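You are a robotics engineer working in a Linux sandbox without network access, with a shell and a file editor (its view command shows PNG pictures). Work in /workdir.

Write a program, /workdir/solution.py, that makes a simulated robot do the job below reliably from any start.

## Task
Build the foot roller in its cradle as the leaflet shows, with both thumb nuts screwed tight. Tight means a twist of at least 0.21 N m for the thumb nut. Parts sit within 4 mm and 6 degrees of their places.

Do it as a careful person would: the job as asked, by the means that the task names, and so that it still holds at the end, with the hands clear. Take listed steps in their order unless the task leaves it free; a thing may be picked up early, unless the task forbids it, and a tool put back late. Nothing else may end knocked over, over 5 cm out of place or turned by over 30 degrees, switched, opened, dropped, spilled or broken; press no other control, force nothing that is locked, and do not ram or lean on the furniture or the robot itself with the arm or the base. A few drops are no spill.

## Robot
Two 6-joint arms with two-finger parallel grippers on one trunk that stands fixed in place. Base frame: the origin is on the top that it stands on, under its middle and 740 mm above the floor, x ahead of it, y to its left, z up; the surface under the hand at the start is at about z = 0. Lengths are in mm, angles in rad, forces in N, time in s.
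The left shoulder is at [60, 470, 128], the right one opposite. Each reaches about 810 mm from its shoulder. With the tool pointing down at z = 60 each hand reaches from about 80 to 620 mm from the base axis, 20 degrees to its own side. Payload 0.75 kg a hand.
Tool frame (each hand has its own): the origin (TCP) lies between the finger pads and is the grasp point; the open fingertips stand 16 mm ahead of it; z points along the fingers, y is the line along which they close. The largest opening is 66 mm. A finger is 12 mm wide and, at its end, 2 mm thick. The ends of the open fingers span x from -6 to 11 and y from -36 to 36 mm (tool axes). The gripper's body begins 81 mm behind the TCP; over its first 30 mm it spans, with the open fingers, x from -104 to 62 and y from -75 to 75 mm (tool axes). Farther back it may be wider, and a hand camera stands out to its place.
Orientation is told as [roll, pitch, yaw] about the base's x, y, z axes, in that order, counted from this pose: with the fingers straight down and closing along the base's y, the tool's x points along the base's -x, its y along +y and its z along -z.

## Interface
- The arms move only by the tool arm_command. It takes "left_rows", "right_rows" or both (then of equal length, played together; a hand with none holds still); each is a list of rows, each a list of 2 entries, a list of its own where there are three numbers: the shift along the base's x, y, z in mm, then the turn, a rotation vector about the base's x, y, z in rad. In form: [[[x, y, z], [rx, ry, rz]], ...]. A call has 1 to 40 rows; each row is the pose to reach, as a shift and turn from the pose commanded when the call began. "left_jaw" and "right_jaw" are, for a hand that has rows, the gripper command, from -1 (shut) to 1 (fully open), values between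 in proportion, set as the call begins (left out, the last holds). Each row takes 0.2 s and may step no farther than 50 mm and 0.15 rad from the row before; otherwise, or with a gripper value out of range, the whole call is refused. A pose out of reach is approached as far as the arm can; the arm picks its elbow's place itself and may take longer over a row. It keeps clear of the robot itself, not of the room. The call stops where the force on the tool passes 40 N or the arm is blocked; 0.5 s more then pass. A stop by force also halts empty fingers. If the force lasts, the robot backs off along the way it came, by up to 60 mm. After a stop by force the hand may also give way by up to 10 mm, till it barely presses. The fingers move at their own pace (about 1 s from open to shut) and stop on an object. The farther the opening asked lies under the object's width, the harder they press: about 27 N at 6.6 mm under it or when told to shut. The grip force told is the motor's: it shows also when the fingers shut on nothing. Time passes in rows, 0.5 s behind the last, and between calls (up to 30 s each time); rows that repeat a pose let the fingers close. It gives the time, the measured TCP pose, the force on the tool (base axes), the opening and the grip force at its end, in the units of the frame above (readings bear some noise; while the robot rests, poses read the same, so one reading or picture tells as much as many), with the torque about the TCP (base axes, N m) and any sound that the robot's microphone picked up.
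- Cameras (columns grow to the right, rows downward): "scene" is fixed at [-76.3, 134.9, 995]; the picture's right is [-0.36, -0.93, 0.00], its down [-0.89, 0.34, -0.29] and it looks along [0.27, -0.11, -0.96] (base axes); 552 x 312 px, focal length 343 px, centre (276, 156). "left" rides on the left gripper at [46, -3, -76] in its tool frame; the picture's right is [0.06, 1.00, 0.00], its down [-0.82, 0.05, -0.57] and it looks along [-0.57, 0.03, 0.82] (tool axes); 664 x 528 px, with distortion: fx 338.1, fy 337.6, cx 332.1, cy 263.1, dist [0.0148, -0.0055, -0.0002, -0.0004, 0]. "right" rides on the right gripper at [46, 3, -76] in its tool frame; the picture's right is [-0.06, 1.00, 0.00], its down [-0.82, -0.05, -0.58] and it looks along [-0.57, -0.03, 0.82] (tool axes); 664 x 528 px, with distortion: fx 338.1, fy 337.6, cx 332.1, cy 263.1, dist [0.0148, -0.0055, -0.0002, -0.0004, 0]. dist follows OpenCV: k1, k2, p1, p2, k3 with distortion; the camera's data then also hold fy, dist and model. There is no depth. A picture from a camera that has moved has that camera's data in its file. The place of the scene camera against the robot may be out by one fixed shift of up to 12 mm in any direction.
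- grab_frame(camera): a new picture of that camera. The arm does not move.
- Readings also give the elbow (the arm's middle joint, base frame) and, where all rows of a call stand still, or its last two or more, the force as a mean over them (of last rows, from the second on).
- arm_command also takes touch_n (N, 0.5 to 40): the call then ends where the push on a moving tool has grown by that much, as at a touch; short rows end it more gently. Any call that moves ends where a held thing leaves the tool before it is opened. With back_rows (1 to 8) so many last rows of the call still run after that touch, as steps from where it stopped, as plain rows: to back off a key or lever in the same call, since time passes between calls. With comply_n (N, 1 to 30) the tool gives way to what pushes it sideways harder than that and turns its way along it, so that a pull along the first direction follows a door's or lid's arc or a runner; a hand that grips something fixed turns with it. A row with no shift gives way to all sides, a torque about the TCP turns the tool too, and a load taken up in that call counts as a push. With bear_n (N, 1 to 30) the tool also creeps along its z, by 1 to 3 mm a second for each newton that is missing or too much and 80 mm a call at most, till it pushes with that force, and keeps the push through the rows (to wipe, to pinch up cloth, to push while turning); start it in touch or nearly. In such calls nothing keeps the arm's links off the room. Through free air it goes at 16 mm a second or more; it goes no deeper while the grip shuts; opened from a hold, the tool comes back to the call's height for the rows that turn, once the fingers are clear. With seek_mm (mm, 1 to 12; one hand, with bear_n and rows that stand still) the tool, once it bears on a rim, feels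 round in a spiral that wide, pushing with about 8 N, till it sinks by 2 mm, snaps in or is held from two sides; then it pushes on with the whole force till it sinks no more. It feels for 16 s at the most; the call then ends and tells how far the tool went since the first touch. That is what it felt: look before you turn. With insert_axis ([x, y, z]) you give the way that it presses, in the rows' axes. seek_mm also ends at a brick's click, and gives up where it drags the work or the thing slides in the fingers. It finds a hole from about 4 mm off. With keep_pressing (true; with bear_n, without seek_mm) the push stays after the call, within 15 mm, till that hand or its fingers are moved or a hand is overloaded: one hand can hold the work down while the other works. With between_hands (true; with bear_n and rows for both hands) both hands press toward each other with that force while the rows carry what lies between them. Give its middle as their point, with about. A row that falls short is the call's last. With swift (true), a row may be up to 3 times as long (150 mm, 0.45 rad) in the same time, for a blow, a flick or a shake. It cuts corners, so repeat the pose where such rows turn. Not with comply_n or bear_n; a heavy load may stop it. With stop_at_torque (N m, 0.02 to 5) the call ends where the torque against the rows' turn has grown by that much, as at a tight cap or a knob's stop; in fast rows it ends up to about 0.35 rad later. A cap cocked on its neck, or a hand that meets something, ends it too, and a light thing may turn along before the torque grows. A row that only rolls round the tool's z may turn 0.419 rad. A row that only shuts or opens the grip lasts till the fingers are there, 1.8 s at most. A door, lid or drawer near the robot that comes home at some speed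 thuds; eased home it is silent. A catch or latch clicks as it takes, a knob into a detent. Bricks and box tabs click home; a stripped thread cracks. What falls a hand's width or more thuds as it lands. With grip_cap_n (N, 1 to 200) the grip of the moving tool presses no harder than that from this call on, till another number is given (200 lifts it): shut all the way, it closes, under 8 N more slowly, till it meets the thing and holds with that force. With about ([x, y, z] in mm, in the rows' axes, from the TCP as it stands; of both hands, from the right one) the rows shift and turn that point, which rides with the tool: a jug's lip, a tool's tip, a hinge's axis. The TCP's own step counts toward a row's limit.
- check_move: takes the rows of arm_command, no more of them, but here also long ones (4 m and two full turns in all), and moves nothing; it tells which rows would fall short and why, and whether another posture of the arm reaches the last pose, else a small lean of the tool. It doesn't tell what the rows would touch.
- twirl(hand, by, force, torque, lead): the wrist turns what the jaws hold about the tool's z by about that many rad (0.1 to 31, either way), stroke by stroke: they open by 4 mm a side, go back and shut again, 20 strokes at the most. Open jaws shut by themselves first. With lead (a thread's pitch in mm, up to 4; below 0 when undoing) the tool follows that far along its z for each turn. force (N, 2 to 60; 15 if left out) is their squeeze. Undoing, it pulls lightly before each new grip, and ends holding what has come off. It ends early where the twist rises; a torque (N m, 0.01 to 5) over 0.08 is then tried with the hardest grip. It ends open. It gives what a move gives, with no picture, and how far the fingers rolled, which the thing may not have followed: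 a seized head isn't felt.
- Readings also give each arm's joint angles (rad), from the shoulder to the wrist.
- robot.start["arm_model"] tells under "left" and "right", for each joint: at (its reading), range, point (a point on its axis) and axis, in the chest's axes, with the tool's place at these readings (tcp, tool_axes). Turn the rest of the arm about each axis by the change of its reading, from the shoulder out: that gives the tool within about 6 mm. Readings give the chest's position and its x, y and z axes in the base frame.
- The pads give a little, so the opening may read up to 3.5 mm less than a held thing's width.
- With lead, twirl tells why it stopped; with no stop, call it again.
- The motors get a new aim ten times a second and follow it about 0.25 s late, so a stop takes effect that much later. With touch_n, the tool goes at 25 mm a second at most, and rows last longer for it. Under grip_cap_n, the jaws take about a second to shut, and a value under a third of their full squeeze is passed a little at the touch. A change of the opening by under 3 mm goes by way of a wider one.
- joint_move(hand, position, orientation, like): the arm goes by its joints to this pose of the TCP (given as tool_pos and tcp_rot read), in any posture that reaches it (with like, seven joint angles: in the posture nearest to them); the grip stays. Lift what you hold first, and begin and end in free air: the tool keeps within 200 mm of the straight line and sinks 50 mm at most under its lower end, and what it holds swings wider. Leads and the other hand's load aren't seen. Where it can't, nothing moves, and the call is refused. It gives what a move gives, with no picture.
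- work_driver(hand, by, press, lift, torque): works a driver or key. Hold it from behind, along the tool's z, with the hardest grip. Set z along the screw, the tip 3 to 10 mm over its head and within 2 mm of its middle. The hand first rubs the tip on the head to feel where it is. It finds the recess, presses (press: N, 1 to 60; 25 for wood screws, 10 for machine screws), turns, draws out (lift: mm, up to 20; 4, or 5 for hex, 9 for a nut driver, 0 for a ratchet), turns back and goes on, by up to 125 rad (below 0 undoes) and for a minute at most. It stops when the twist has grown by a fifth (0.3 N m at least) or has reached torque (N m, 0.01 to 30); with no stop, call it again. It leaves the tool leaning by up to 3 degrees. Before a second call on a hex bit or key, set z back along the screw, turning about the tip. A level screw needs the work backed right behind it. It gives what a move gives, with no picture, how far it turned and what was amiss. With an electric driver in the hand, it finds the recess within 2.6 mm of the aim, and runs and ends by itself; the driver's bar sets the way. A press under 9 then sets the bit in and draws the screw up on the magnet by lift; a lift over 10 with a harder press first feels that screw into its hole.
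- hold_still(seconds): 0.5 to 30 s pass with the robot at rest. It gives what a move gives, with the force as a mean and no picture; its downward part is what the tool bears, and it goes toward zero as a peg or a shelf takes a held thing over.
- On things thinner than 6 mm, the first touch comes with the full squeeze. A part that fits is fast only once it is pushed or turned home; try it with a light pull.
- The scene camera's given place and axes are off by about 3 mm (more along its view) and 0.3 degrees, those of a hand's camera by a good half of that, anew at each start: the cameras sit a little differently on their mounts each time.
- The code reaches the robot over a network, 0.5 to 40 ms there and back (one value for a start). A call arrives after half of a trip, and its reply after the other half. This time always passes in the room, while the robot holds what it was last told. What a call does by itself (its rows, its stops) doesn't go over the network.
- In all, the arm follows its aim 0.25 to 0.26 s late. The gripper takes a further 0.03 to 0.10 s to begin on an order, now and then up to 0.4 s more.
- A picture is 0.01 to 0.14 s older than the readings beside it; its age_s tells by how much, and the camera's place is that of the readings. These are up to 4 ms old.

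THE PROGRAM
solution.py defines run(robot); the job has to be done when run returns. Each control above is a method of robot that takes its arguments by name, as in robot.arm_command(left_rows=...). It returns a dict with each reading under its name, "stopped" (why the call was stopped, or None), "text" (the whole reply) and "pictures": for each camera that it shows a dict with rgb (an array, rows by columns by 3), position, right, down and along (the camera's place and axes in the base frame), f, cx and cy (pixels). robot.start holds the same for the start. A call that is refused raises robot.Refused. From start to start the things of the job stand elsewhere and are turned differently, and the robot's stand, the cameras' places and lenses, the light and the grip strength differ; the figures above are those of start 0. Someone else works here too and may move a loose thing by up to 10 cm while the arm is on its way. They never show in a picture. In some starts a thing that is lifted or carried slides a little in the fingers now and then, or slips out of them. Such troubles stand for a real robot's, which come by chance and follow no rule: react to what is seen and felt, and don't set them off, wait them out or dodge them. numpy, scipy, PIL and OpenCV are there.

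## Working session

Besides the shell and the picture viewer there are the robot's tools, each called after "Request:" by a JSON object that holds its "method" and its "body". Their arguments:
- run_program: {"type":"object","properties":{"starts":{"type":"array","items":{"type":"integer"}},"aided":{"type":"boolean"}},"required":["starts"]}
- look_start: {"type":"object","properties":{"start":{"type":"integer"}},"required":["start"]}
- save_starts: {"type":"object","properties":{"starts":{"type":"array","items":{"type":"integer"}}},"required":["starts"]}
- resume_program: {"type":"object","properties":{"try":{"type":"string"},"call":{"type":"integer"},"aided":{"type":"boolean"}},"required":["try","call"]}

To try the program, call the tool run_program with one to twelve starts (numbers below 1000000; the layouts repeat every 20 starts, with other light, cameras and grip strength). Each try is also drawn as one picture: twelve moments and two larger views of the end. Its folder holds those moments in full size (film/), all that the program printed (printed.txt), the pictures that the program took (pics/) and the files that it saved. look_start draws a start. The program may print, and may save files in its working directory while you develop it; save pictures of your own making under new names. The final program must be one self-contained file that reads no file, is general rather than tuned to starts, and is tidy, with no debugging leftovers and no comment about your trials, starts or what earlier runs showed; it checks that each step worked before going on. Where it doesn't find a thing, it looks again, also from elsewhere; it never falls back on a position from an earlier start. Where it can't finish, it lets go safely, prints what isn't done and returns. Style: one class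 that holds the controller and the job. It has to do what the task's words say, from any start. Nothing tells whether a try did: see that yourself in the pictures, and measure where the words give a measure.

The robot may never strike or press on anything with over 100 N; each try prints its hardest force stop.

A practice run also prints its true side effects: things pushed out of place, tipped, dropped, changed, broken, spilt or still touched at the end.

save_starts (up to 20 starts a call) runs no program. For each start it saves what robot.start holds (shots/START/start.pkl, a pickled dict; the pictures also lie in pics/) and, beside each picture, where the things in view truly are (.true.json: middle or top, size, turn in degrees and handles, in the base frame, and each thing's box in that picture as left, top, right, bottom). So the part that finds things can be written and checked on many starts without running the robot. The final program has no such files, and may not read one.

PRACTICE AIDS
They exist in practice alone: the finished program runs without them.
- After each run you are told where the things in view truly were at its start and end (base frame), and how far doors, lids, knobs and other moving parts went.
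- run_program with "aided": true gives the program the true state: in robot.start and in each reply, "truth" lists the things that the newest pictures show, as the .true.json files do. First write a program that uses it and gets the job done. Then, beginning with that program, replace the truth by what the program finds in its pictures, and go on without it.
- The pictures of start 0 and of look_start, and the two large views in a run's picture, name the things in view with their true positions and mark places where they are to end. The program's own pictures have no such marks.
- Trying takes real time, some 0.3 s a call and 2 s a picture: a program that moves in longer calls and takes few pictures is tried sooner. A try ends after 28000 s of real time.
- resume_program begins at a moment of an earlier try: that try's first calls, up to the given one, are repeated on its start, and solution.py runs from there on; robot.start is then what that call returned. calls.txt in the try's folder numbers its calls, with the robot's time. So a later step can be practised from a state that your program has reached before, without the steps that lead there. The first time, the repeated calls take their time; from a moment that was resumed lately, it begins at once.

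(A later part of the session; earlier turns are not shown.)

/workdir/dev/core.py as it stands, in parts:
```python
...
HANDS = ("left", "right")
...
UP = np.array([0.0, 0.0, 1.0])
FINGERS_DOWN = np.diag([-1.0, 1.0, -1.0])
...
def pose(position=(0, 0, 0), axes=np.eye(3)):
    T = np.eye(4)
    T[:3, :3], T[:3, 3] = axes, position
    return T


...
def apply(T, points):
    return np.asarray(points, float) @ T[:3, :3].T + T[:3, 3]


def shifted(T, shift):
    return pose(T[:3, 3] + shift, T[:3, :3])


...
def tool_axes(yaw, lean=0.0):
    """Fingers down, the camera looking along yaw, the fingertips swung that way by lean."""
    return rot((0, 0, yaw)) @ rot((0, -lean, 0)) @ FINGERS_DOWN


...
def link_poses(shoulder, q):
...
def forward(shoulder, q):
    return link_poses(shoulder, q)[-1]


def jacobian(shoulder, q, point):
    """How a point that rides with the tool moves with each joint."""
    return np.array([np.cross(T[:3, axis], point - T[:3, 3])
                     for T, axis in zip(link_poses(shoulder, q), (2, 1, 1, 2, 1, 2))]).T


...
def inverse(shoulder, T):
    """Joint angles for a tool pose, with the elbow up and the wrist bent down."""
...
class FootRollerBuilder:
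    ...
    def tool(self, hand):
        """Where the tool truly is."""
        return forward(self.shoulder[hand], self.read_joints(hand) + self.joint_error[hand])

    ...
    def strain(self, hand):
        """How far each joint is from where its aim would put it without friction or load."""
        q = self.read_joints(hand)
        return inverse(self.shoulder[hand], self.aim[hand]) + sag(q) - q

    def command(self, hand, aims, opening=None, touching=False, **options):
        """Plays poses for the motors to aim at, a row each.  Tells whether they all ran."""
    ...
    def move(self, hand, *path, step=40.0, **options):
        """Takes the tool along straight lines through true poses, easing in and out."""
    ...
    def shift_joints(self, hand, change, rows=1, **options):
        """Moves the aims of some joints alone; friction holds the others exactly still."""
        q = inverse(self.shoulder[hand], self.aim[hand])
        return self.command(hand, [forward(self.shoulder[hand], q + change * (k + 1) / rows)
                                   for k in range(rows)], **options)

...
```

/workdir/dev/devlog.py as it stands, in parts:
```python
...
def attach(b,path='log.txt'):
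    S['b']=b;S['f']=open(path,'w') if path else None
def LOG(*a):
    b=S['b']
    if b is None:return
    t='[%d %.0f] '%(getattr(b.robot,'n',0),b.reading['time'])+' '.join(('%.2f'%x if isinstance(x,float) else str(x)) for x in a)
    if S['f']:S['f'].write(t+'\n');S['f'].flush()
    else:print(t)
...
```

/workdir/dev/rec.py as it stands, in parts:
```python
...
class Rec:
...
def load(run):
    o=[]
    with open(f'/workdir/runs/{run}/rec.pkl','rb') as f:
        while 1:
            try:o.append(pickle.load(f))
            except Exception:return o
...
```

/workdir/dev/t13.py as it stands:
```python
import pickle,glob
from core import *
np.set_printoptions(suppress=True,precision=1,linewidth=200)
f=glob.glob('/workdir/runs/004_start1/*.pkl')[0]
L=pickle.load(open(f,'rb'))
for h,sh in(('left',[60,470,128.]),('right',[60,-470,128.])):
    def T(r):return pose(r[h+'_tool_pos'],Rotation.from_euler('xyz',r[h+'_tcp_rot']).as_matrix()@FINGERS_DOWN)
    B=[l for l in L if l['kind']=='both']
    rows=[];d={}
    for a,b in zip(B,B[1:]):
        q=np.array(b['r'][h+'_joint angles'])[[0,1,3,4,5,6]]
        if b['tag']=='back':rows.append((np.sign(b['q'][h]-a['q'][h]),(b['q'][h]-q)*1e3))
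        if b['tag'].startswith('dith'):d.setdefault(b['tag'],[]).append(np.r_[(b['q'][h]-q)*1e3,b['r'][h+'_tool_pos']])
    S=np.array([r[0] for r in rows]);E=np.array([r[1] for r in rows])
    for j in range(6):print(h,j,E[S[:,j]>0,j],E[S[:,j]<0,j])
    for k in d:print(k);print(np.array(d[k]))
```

```bash
cd /workdir/dev; sed -i "s/L=pickle.load(open(f,'rb'))/L=pickle.load(open(f,'rb'))['log']/" t13.py; python t13.py
```

```text
left 0 [ 2.8  2.8  2.8  2.8  4.8 11.8] [-4.2 -9.2 -4.2 -6.2  0.8  0.8]
left 1 [ -8.5  -3.5 -10.5  -5.5  -1.5  -3.5  -8.5  -3.5  -6.5] [-29.5 -29.5 -24.5]
left 2 [27.2 25.2 22.2] [15.2  1.2 10.2 18.2 13.2  1.2 -0.8 11.2  6.2]
left 3 [-0.  2.  3.  5.] [-0. -3. -3. -5. -7. -5. -2. -7.]
left 4 [-28.4 -18.4 -26.4 -19.4 -18.4 -28.4 -26.4 -23.4] [-32.4 -37.4 -39.4 -28.4]
left 5 [4.2] [ 2.2 -7.8 -2.8 -7.8 -2.8  1.2  1.2 -2.8  4.2  2.2  2.2]
dith0
[[  0.8 -12.5  18.2   3.  -26.4   8.2 330.2 131.6 209.6]
 [ -4.2 -10.5  20.2   3.  -35.4   1.2 327.8 131.1 211.4]
 [ -1.2 -10.5  13.2  -2.  -25.4   8.2 328.3 130.7 209.6]
 [ -1.2 -10.5  15.2  -0.  -28.4   2.2 328.7 131.6 210.3]]
dith1
[[ -2.2 -22.5  22.2   3.  -28.4   2.2 329.7 129.7 207.2]
 [ -2.2 -22.5  20.2   2.  -28.4  -0.8 329.2 129.2 206.7]
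 [ -1.2 -17.5  24.2  -0.  -30.4   2.2 329.2 129.5 209.5]
 [  4.8 -22.5  25.2  -2.  -30.4   9.2 331.7 130.4 207.8]]
dith2
[[  2.8 -29.5  27.2  -3.  -30.4  -2.8 331.2 129.4 205.4]
 [  2.8  -6.5  17.2   2.  -37.4  -2.8 329.  133.6 212. ]
 [  4.8  -8.5  11.2   3.  -28.4  -2.8 330.2 133.8 210.3]
 [  7.8 -24.5  20.2  -0.  -26.4   6.2 332.6 131.7 206. ]]
right 0 [7.6 4.6 7.6 4.6] [-1.4 -2.4 -2.4 -2.4 -6.4 -6.4 -2.4  0.6]
right 1 [ -2.8  -8.8  -9.8 -13.8 -11.8 -11.8  -4.8  -2.8 -15.8] [-32.8 -30.8 -39.8]
right 2 [17.9 26.9 19.9 29.9 22.9 12.9 38.9] [10.9 10.9 14.9  0.9 19.9]
right 3 [ 2. -0.  3.  3.  2. -0.] [-3. -0. -3. -2. -2. -5.]
right 4 [-20.7 -24.7 -27.7 -27.7 -29.7] [-27.7 -22.7 -31.7 -29.7 -24.7 -26.7 -26.7]
right 5 [ 9.2 16.2 16.2 11.2 15.2] [ 2.2  4.2 -0.8 -2.8  4.2  1.2  1.2]
dith0
[[  2.6 -15.8  15.9  -2.  -26.7   6.2 200.5 -61.  208.2]
 [  0.6 -23.8  14.9  -2.  -26.7   8.2 200.2 -60.7 204.2]
 [  2.6 -18.8  22.9  -0.  -27.7  11.2 201.  -60.  208.6]
 [ -1.4 -11.8  10.9  -2.  -22.7   6.2 199.2 -60.9 208.2]]
dith1
[[  4.6 -25.8  17.9   2.  -31.7   4.2 201.9 -61.3 204.6]
 [  0.6 -18.8  21.9   3.  -27.7   6.2 201.1 -60.4 208.5]
 [ -1.4 -22.8  19.9  -0.  -19.7   2.2 199.8 -58.3 205.8]
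 [  4.6 -28.8  26.9   2.  -29.7   8.2 202.6 -59.5 205.1]]
dith2
[[  5.6 -13.8  17.9  -0.  -31.7  -0.8 201.7 -62.7 209.8]
 [ -2.4 -13.8  28.9  -3.  -27.7   1.2 198.8 -58.5 213. ]
 [ -1.4  -4.8   1.9  -0.  -24.7  16.2 198.  -63.8 208.8]
 [  2.6 -15.8  21.9  -5.  -31.7  13.2 199.5 -60.9 209.5]]
```

```bash
cd /workdir/dev; cat > t14.py <<'EOF'
import pickle,glob
from core import *
L=pickle.load(open('/workdir/runs/005_start1/log.pkl','rb'))['log']
B=[l for l in L if l['kind']=='both']
W=np.full((900,1500,3),255,np.uint8)
for i,(h,sh) in enumerate((('left',[60,470,128.]),('right',[60,-470,128.]))):
    A=np.array([b['q'][h] for b in B]);Q=np.array([np.array(b['r'][h+'_joint angles'])[[0,1,3,4,5,6]] for b in B])
    def T(r):return pose(r[h+'_tool_pos'],Rotation.from_euler('xyz',r[h+'_tcp_rot']).as_matrix()@FINGERS_DOWN)
    tau=[]
    for b in B:
        r=b['r'];q=inverse(np.array(sh),T(r));Ls=link_poses(sh,q)
        Jw=np.array([t[:3,a] for t,a in zip(Ls,(2,1,1,2,1,2))])
        tau.append(jacobian(sh,q,T(r)[:3,3]).T@r[h+'_ft_force']/1000+Jw@r[h+'_ft_torque'])
    tau=np.array(tau)
    for j in range(6):
        x0,y0=(j%3)*500,(i*2+j//3)*225+112
        e=(A[:,j]-Q[:,j]);k=np.polyfit(e,tau[:,j],1);print(h,j,'kp',k[0].round(1),'res',np.std(tau[:,j]-np.polyval(k,e)).round(3),'tau range',tau[:,j].min().round(2),tau[:,j].max().round(2))
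        for v,c in(((A[:,j]-A[0,j])*4000,(0,0,0)),((Q[:,j]+e.mean()-A[0,j])*4000,(0,0,255)),(tau[:,j]/k[0]*4000,(0,160,0))):
            cv2.polylines(W,[np.c_[x0+np.arange(len(v))*4.6,y0-v].astype(np.int32)],False,c)
cv2.imwrite('/workdir/pics/h.png',W)
EOF
python t14.py
```

```text
left 0 kp 19.7 res 0.202 tau range -0.67 0.52
left 1 kp 11.2 res 0.353 tau range -0.64 1.02
left 2 kp -129.0 res 1.028 tau range -2.17 2.3
left 3 kp 24.8 res 0.11 tau range -0.33 0.29
left 4 kp 67.9 res 0.965 tau range -1.67 1.33
left 5 kp 5.5 res 0.042 tau range -0.09 0.09
right 0 kp -29.1 res 0.211 tau range -0.66 0.65
right 1 kp 25.0 res 0.38 tau range -0.64 1.3
right 2 kp -167.7 res 1.128 tau range -2.48 2.69
right 3 kp -26.0 res 0.124 tau range -0.36 0.37
right 4 kp 42.4 res 1.123 tau range -1.73 1.57
right 5 kp -6.5 res 0.051 tau range -0.11 0.1
```

View /workdir/pics/h.png

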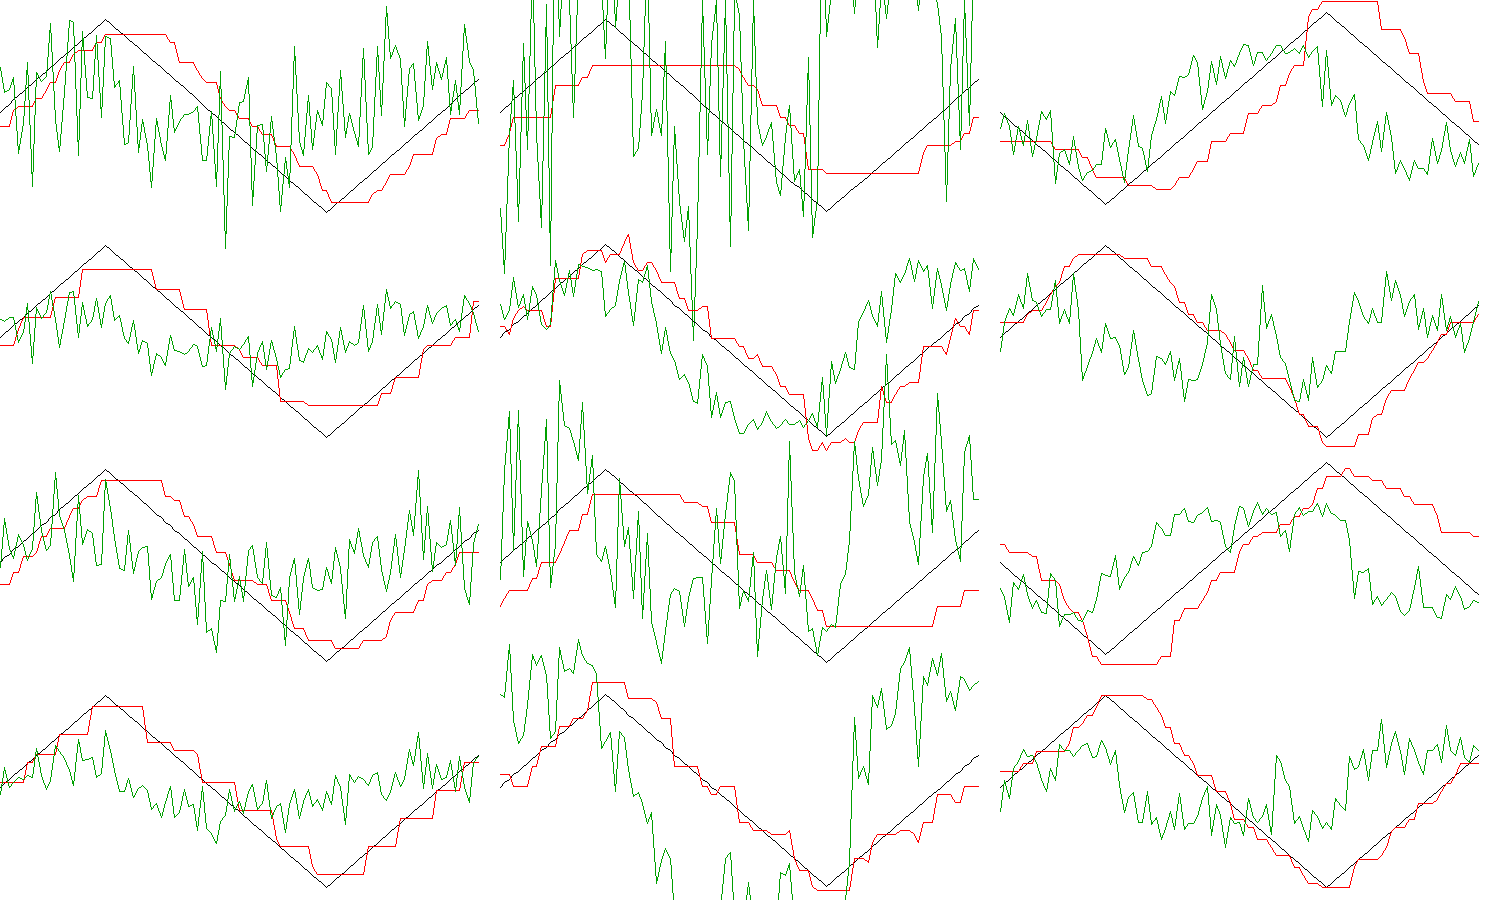

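```bash
cd /workdir/dev; cat > t15.py <<'EOF'
import pickle,glob
from core import *
L=pickle.load(open('/workdir/runs/004_start1/log.pkl','rb'))['log']
B=[l for l in L if l['kind']=='both']
J=lambda b,h:(np.array(b['r'][h+'_joint angles'])[[0,1,3,4,5,6]]*1e3).round().astype(int)
for b in B[:5]:print(b['tag'],[(J(b,h).tolist(),b['r'][h+'_tool_pos'],b['r'].get(h+'_mean force')) for h in HANDS])
L=pickle.load(open('/workdir/runs/005_start1/log.pkl','rb'))['log']
B=[l for l in L if l['kind']=='both']
for a,b in zip(B[:45],B[1:]):print((J(b,'left')-J(a,'left')),np.subtract(b['r']['left_tool_pos'],a['r']['left_tool_pos']).round(1),b['r']['left_ft_force'],b['r']['left_ft_torque'])
print(B[0]['r']['text'])
EOF
python t15.py
```

```text
hold [([897, 260, 1281, -2, 1625, -2], [328.2, 134.5, 211.2], [-3.52, 5.23, -2.63]), ([1239, 260, 1290, 0, 1614, 2], [200.1, -63.0, 208.9], [-2.25, -6.84, -2.97])]
hold [([897, 262, 1281, -2, 1625, -2], [328.2, 134.4, 211.3], [-3.31, 4.75, -2.36]), ([1239, 262, 1288, 0, 1614, 2], [200.1, -62.9, 209.0], [-2.15, -6.45, -2.77])]
hold [([897, 262, 1281, -2, 1625, -2], [328.3, 134.3, 211.4], [-3.34, 4.52, -2.23]), ([1239, 265, 1283, 0, 1621, 0], [200.1, -62.8, 208.7], [-2.14, -6.27, -2.7])]
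hold [([897, 262, 1281, -2, 1625, -2], [328.3, 134.2, 211.4], [-3.1, 4.2, -2.14]), ([1239, 265, 1283, 0, 1621, 0], [200.2, -62.7, 208.8], [-2.4, -6.73, -2.87])]
hold [([899, 262, 1279, -2, 1625, -2], [328.5, 133.9, 211.7], [-2.92, 4.11, -1.83]), ([1239, 265, 1281, 0, 1621, 0], [200.2, -62.5, 208.9], [-2.15, -6.35, -2.76])]
[0 0 0 0 0 0] [-0.4 -0.3 -0.1] [-0.7, 1.3, 0.8] [0.03, -0.03, -0.02]
[ 0  3  0  0 -2  0] [ 0.3 -0.3 -1.2] [-1.0, 1.8, -0.1] [0.07, -0.01, -0.04]
[4 4 0 0 4 0] [-1.3 -0.8 -1.4] [-2.9, 4.4, -1.2] [-0.01, -0.05, -0.03]
[1 0 0 4 2 0] [-1.5 -0.6  0. ] [-2.0, 2.0, 0.1] [-0.02, -0.06, -0.06]
[0 0 0 3 1 0] [-0.7 -0.3  0.1] [-2.4, 3.0, -1.2] [-0.01, -0.05, -0.04]
[ 0  0  0  0 -1  2] [ 0.1 -0.1  0. ] [-0.2, 1.5, 0.1] [0.06, -0.02, -0.09]
[0 0 0 0 0 1] [ 0.  -0.1 -0.2] [-3.2, 2.9, -1.9] [0.0, 0.03, -0.05]
[2 0 0 0 0 0] [0. 0. 0.] [-1.8, 3.2, -0.5] [0.04, -0.06, -0.05]
[0 0 0 0 0 0] [-0.3 -0.5  0. ] [-0.1, 0.8, 0.8] [0.08, 0.02, -0.03]
[ 2  0  0  0 -4  2] [-0.3 -1.  -0.1] [0.4, 0.3, -0.4] [0.13, 0.04, -0.04]
[2 0 0 0 0 2] [-0.7 -0.4 -0.1] [0.3, 1.4, 0.9] [0.06, -0.03, -0.04]
[ 0  8 -2  5 12  2] [-1.8  0.7 -2.9] [-4.2, 5.6, -3.3] [-0.01, -0.1, -0.08]
[3 0 0 0 0 1] [-0.9 -1.  -0.4] [-3.2, 3.5, -1.2] [0.03, 0.01, -0.02]
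[2 0 0 0 0 4] [-0.9 -0.4  0.1] [-1.9, 3.0, -1.7] [0.03, -0.02, -0.04]
[0 0 0 0 0 0] [-0.1 -0.1  0. ] [-2.6, 5.2, -1.9] [0.03, -0.04, -0.02]
[2 0 0 0 0 2] [-0.2 -0.2  0. ] [-0.9, 3.2, -0.3] [0.08, 0.02, -0.09]
[1 0 0 0 0 1] [-0.8 -0.7  0.2] [-4.0, 4.6, -1.9] [0.06, -0.04, -0.04]
[ 0  2 -2  7  6  0] [-1.5 -0.4 -0.4] [-3.4, 5.8, -3.4] [-0.06, -0.09, 0.06]
[0 0 0 0 1 0] [0. 0. 0.] [-3.6, 4.9, -2.5] [0.01, -0.03, 0.04]
[ 0  3 -3  0  0  0] [ 0.4 -0.8  0. ] [-3.7, 5.1, -2.5] [-0.04, -0.11, 0.02]
[ 2  0 -2  0  0  0] [0. 0. 0.] [-2.9, 5.3, -1.8] [0.0, -0.06, 0.0]
[0 0 0 0 0 0] [ 0.  -0.1  0. ] [-3.6, 4.6, -1.9] [0.01, -0.07, 0.02]
[ 2  0  0  0 -3  0] [-0.6 -1.2 -0.2] [-0.3, 1.9, -0.6] [0.02, -0.01, -0.02]
[0 0 0 0 2 0] [0. 0. 0.] [-0.9, 2.6, -2.3] [0.02, -0.08, 0.0]
[0 0 0 0 0 0] [0. 0. 0.] [-1.6, 2.6, -1.2] [-0.03, -0.07, 0.0]
[0 0 0 0 0 0] [-0.2  0.2  0. ] [-2.8, 4.3, -1.9] [-0.01, -0.07, 0.01]
[ 0  0  0  0  3 -1] [-0.2  0.2  0.3] [-4.5, 5.2, -3.3] [-0.01, -0.09, 0.05]
[ 0  0 -2  0  2  0] [0.  0.1 0.5] [-2.5, 2.6, -1.6] [0.07, 0.01, 0.04]
[ 0  0  0  0 -7  0] [ 0.9 -0.9  0. ] [0.0, 0.9, 0.3] [0.04, 0.04, -0.01]
[ 0  0  0  0 -2  0] [ 0.3 -0.3  0. ] [-3.2, 3.4, -0.4] [0.04, 0.04, 0.03]
[0 0 0 0 0 0] [ 0.  -0.1  0. ] [-2.9, 3.5, -0.8] [0.03, 0.01, 0.06]
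[0 0 0 0 2 0] [0.  0.2 0. ] [-4.3, 4.8, -2.4] [-0.01, -0.07, 0.08]
[ 0  0  0  0  0 -2] [ 0.  -0.1  0. ] [-2.8, 2.0, -0.5] [-0.06, 0.0, 0.08]
[ 0  0 -1 -5 -2  0] [ 0.8  0.5 -0.2] [-0.7, 0.7, -0.1] [-0.02, 0.08, 0.03]
[ 0  0  0  0 -3  0] [ 0.4 -0.7  0. ] [0.8, -1.8, 0.7] [0.06, 0.09, 0.03]
[ 0  0  0  0  0 -2] [0.  0.1 0. ] [-1.1, 0.4, -0.7] [-0.06, 0.02, 0.04]
[-2  0  0  0  0 -2] [0.3 0.3 0. ] [1.0, -1.1, 1.3] [0.0, 0.02, 0.02]
[ 0  0  1  0  0 -1] [0.4 0.3 0. ] [0.9, -1.8, 0.4] [-0.01, 0.0, 0.06]
[-5  0  2  0 -4 -4] [ 1.4  1.2 -0.7] [2.3, -3.3, 1.4] [0.03, 0.08, 0.03]
[ 0  0  0 -5  0  0] [1.2 0.5 0. ] [2.0, -3.0, 1.6] [0.03, 0.09, 0.09]
[ 0  0  0  0 -3 -3] [ 0.6 -0.1 -0.3] [2.4, -3.4, 1.4] [0.01, 0.07, 0.06]
[0 0 2 0 0 0] [ 0.   0.3 -0.2] [3.3, -4.5, 2.4] [0.0, 0.02, 0.06]
[-2  0  2  0  0 -2] [ 0.2  0.6 -0.3] [3.3, -4.4, 1.5] [-0.06, 0.0, 0.06]
[-2  0  0  0  1  0] [0.2 0.6 0. ] [0.2, -1.3, -0.7] [-0.08, 0.01, 0.04]
[-1  0  0  0  0 -2] [0.5 0.4 0. ] [0.9, -2.1, 0.5] [-0.08, 0.01, 0.01]
time: 5.1
left_tool_pos: [330.6, 132.0, 205.5]
left_tcp_rot: [0.002, 0.012, -0.895]
left_ft_force: [-1.5, 2.6, 0.0]
left_ft_torque: [-0.02, -0.04, 0.02]
left_opening: 66.0
left_finger_force: 0.0
left_joint angles: [0.897, 0.264, 0.0, 1.297, -0.002, 1.595, 0.0]
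left_elbow: [145.5, 365.7, 402.7]
right_tool_pos: [201.5, -63.1, 201.0]
right_tcp_rot: [0.002, 0.028, 1.236]
right_ft_force: [-1.7, -4.3, -0.4]
right_ft_torque: [-0.05, 0.03, -0.04]
right_opening: 66.1
right_finger_force: 0.0
right_joint angles: [1.236, 0.265, 0.0, 1.309, 0.002, 1.595, -0.002]
right_elbow: [103.4, -341.9, 401.9]
left joints allow a turn about the tool's z of: [2.967, -2.967]
right joints allow a turn about the tool's z of: [2.967, -2.967]
chest position: [0.0, -0.1, 128.0]
chest axes: [[1.0, 0.0, 0.0], [0.0, 1.0, 0.0], [0.0, 0.0, 1.0]]
```

```bash
cd /workdir/dev; cat > ../solution.py <<'EOF'
import sys,os; sys.path.insert(0,'/workdir/dev')
from core import *
from rec import *
import devlog
class X(FootRollerBuilder):
    def miss(self,hand,in_tool,goal):
        point = apply(self.tool(hand), in_tool)
        levers = self.levers(hand, (point + goal) / 2)
        return (goal - point - levers[:, 1] * (goal - point)[2] / levers[2, 1])[:2],levers
    def steer2(self,hand,in_tool,goal,tol,V):
        pending=np.zeros(2);confirmed=False
        for attempt in range(24):
            miss,levers=self.miss(hand,in_tool,goal)
            need=np.linalg.solve(levers[:2,3:5],miss);size=need*norm(levers[:2,3:5],axis=0)
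            if attempt: pending[abs(size-last)>0.35]=0
            last=size
            hit=norm(miss)<tol*max(1,attempt/10)
            if hit and (confirmed or V==0):break
            confirmed=hit
            step=-pending if hit else np.clip(0.7*need+0.0005*np.sign(need),-.02,.02)*((abs(size)>0.6*tol)|(V==0))
            if V==5 and not hit: step=need*0.8*(abs(size)>0.6*tol)
            pending=pending+step
            change=np.zeros(6);change[3:5]=step
            if attempt==0 and V: change[1]=0.002-self.strain(hand)[1];change[[0,2]]=-0.6*self.strain(hand)[[0,2]]
            if V==2 and attempt:
                self.command(hand,[shifted(self.aim[hand],np.r_[levers[:2,3:5]@step,0])],touching=True)
            elif V==5 and not hit:
                q=inverse(self.shoulder[hand],self.aim[hand])+change;back=np.zeros(6);back[3:5]=0.016*(abs(size)>0.6*tol)
                self.command(hand,[forward(self.shoulder[hand],q-k*back) for k in(1,1,.5,.25,.1,0)],touching=True);pending*=0
            else:self.shift_joints(hand,change,touching=True)
        return attempt,miss
def run(robot):
    s=int(os.getcwd().split('start')[-1].split('_')[0])
    V=s%6;in_tool=np.array([2,0,[106,22][s//6%2]])
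    b=X(Rec(robot));devlog.attach(b);rng=np.random.default_rng(s)
    hand='left';b.move('right',pose((250,-350,260),tool_axes(.5)))
    out=[]
    for k in range(18):
        T=pose(np.r_[230,40,190]+rng.normal(0,1,3)*[1.5,1.5,0]+(k//6)*np.array([15,10,0]),tool_axes(-1.45))
        goal=apply(T,in_tool)
        if k%6==0:b.move(hand,shifted(T,25*UP))
        b.move(hand,shifted(T,7*UP),step=8)
        z0=apply(b.tool(hand),in_tool)[2]-goal[2]
        n,m=b.steer2(hand,in_tool,goal,0.5,V)
        p=apply(b.tool(hand),in_tool);z1=p[2]-goal[2]
        ch=np.eye(6)[1]*((goal[2]-5-p[2])/b.levers(hand,p)[2,1]+0.012-b.strain(hand)[1])
        b.shift_joints(hand,ch,rows={3:12,4:1}.get(V,4),touching=True)
        m2,_=b.miss(hand,in_tool,goal)
        out.append([n,norm(m),norm(m2),z0,z1,apply(b.tool(hand),in_tool)[2]-goal[2]]);LOG(np.array(out[-1]),m2)
    out=np.array(out);LOG('V',V,in_tool[2],'mean',out.mean(0),'sd',out.std(0),'p<1',(out[:,2]<1).mean())
EOF
```

```text
(no output)
```

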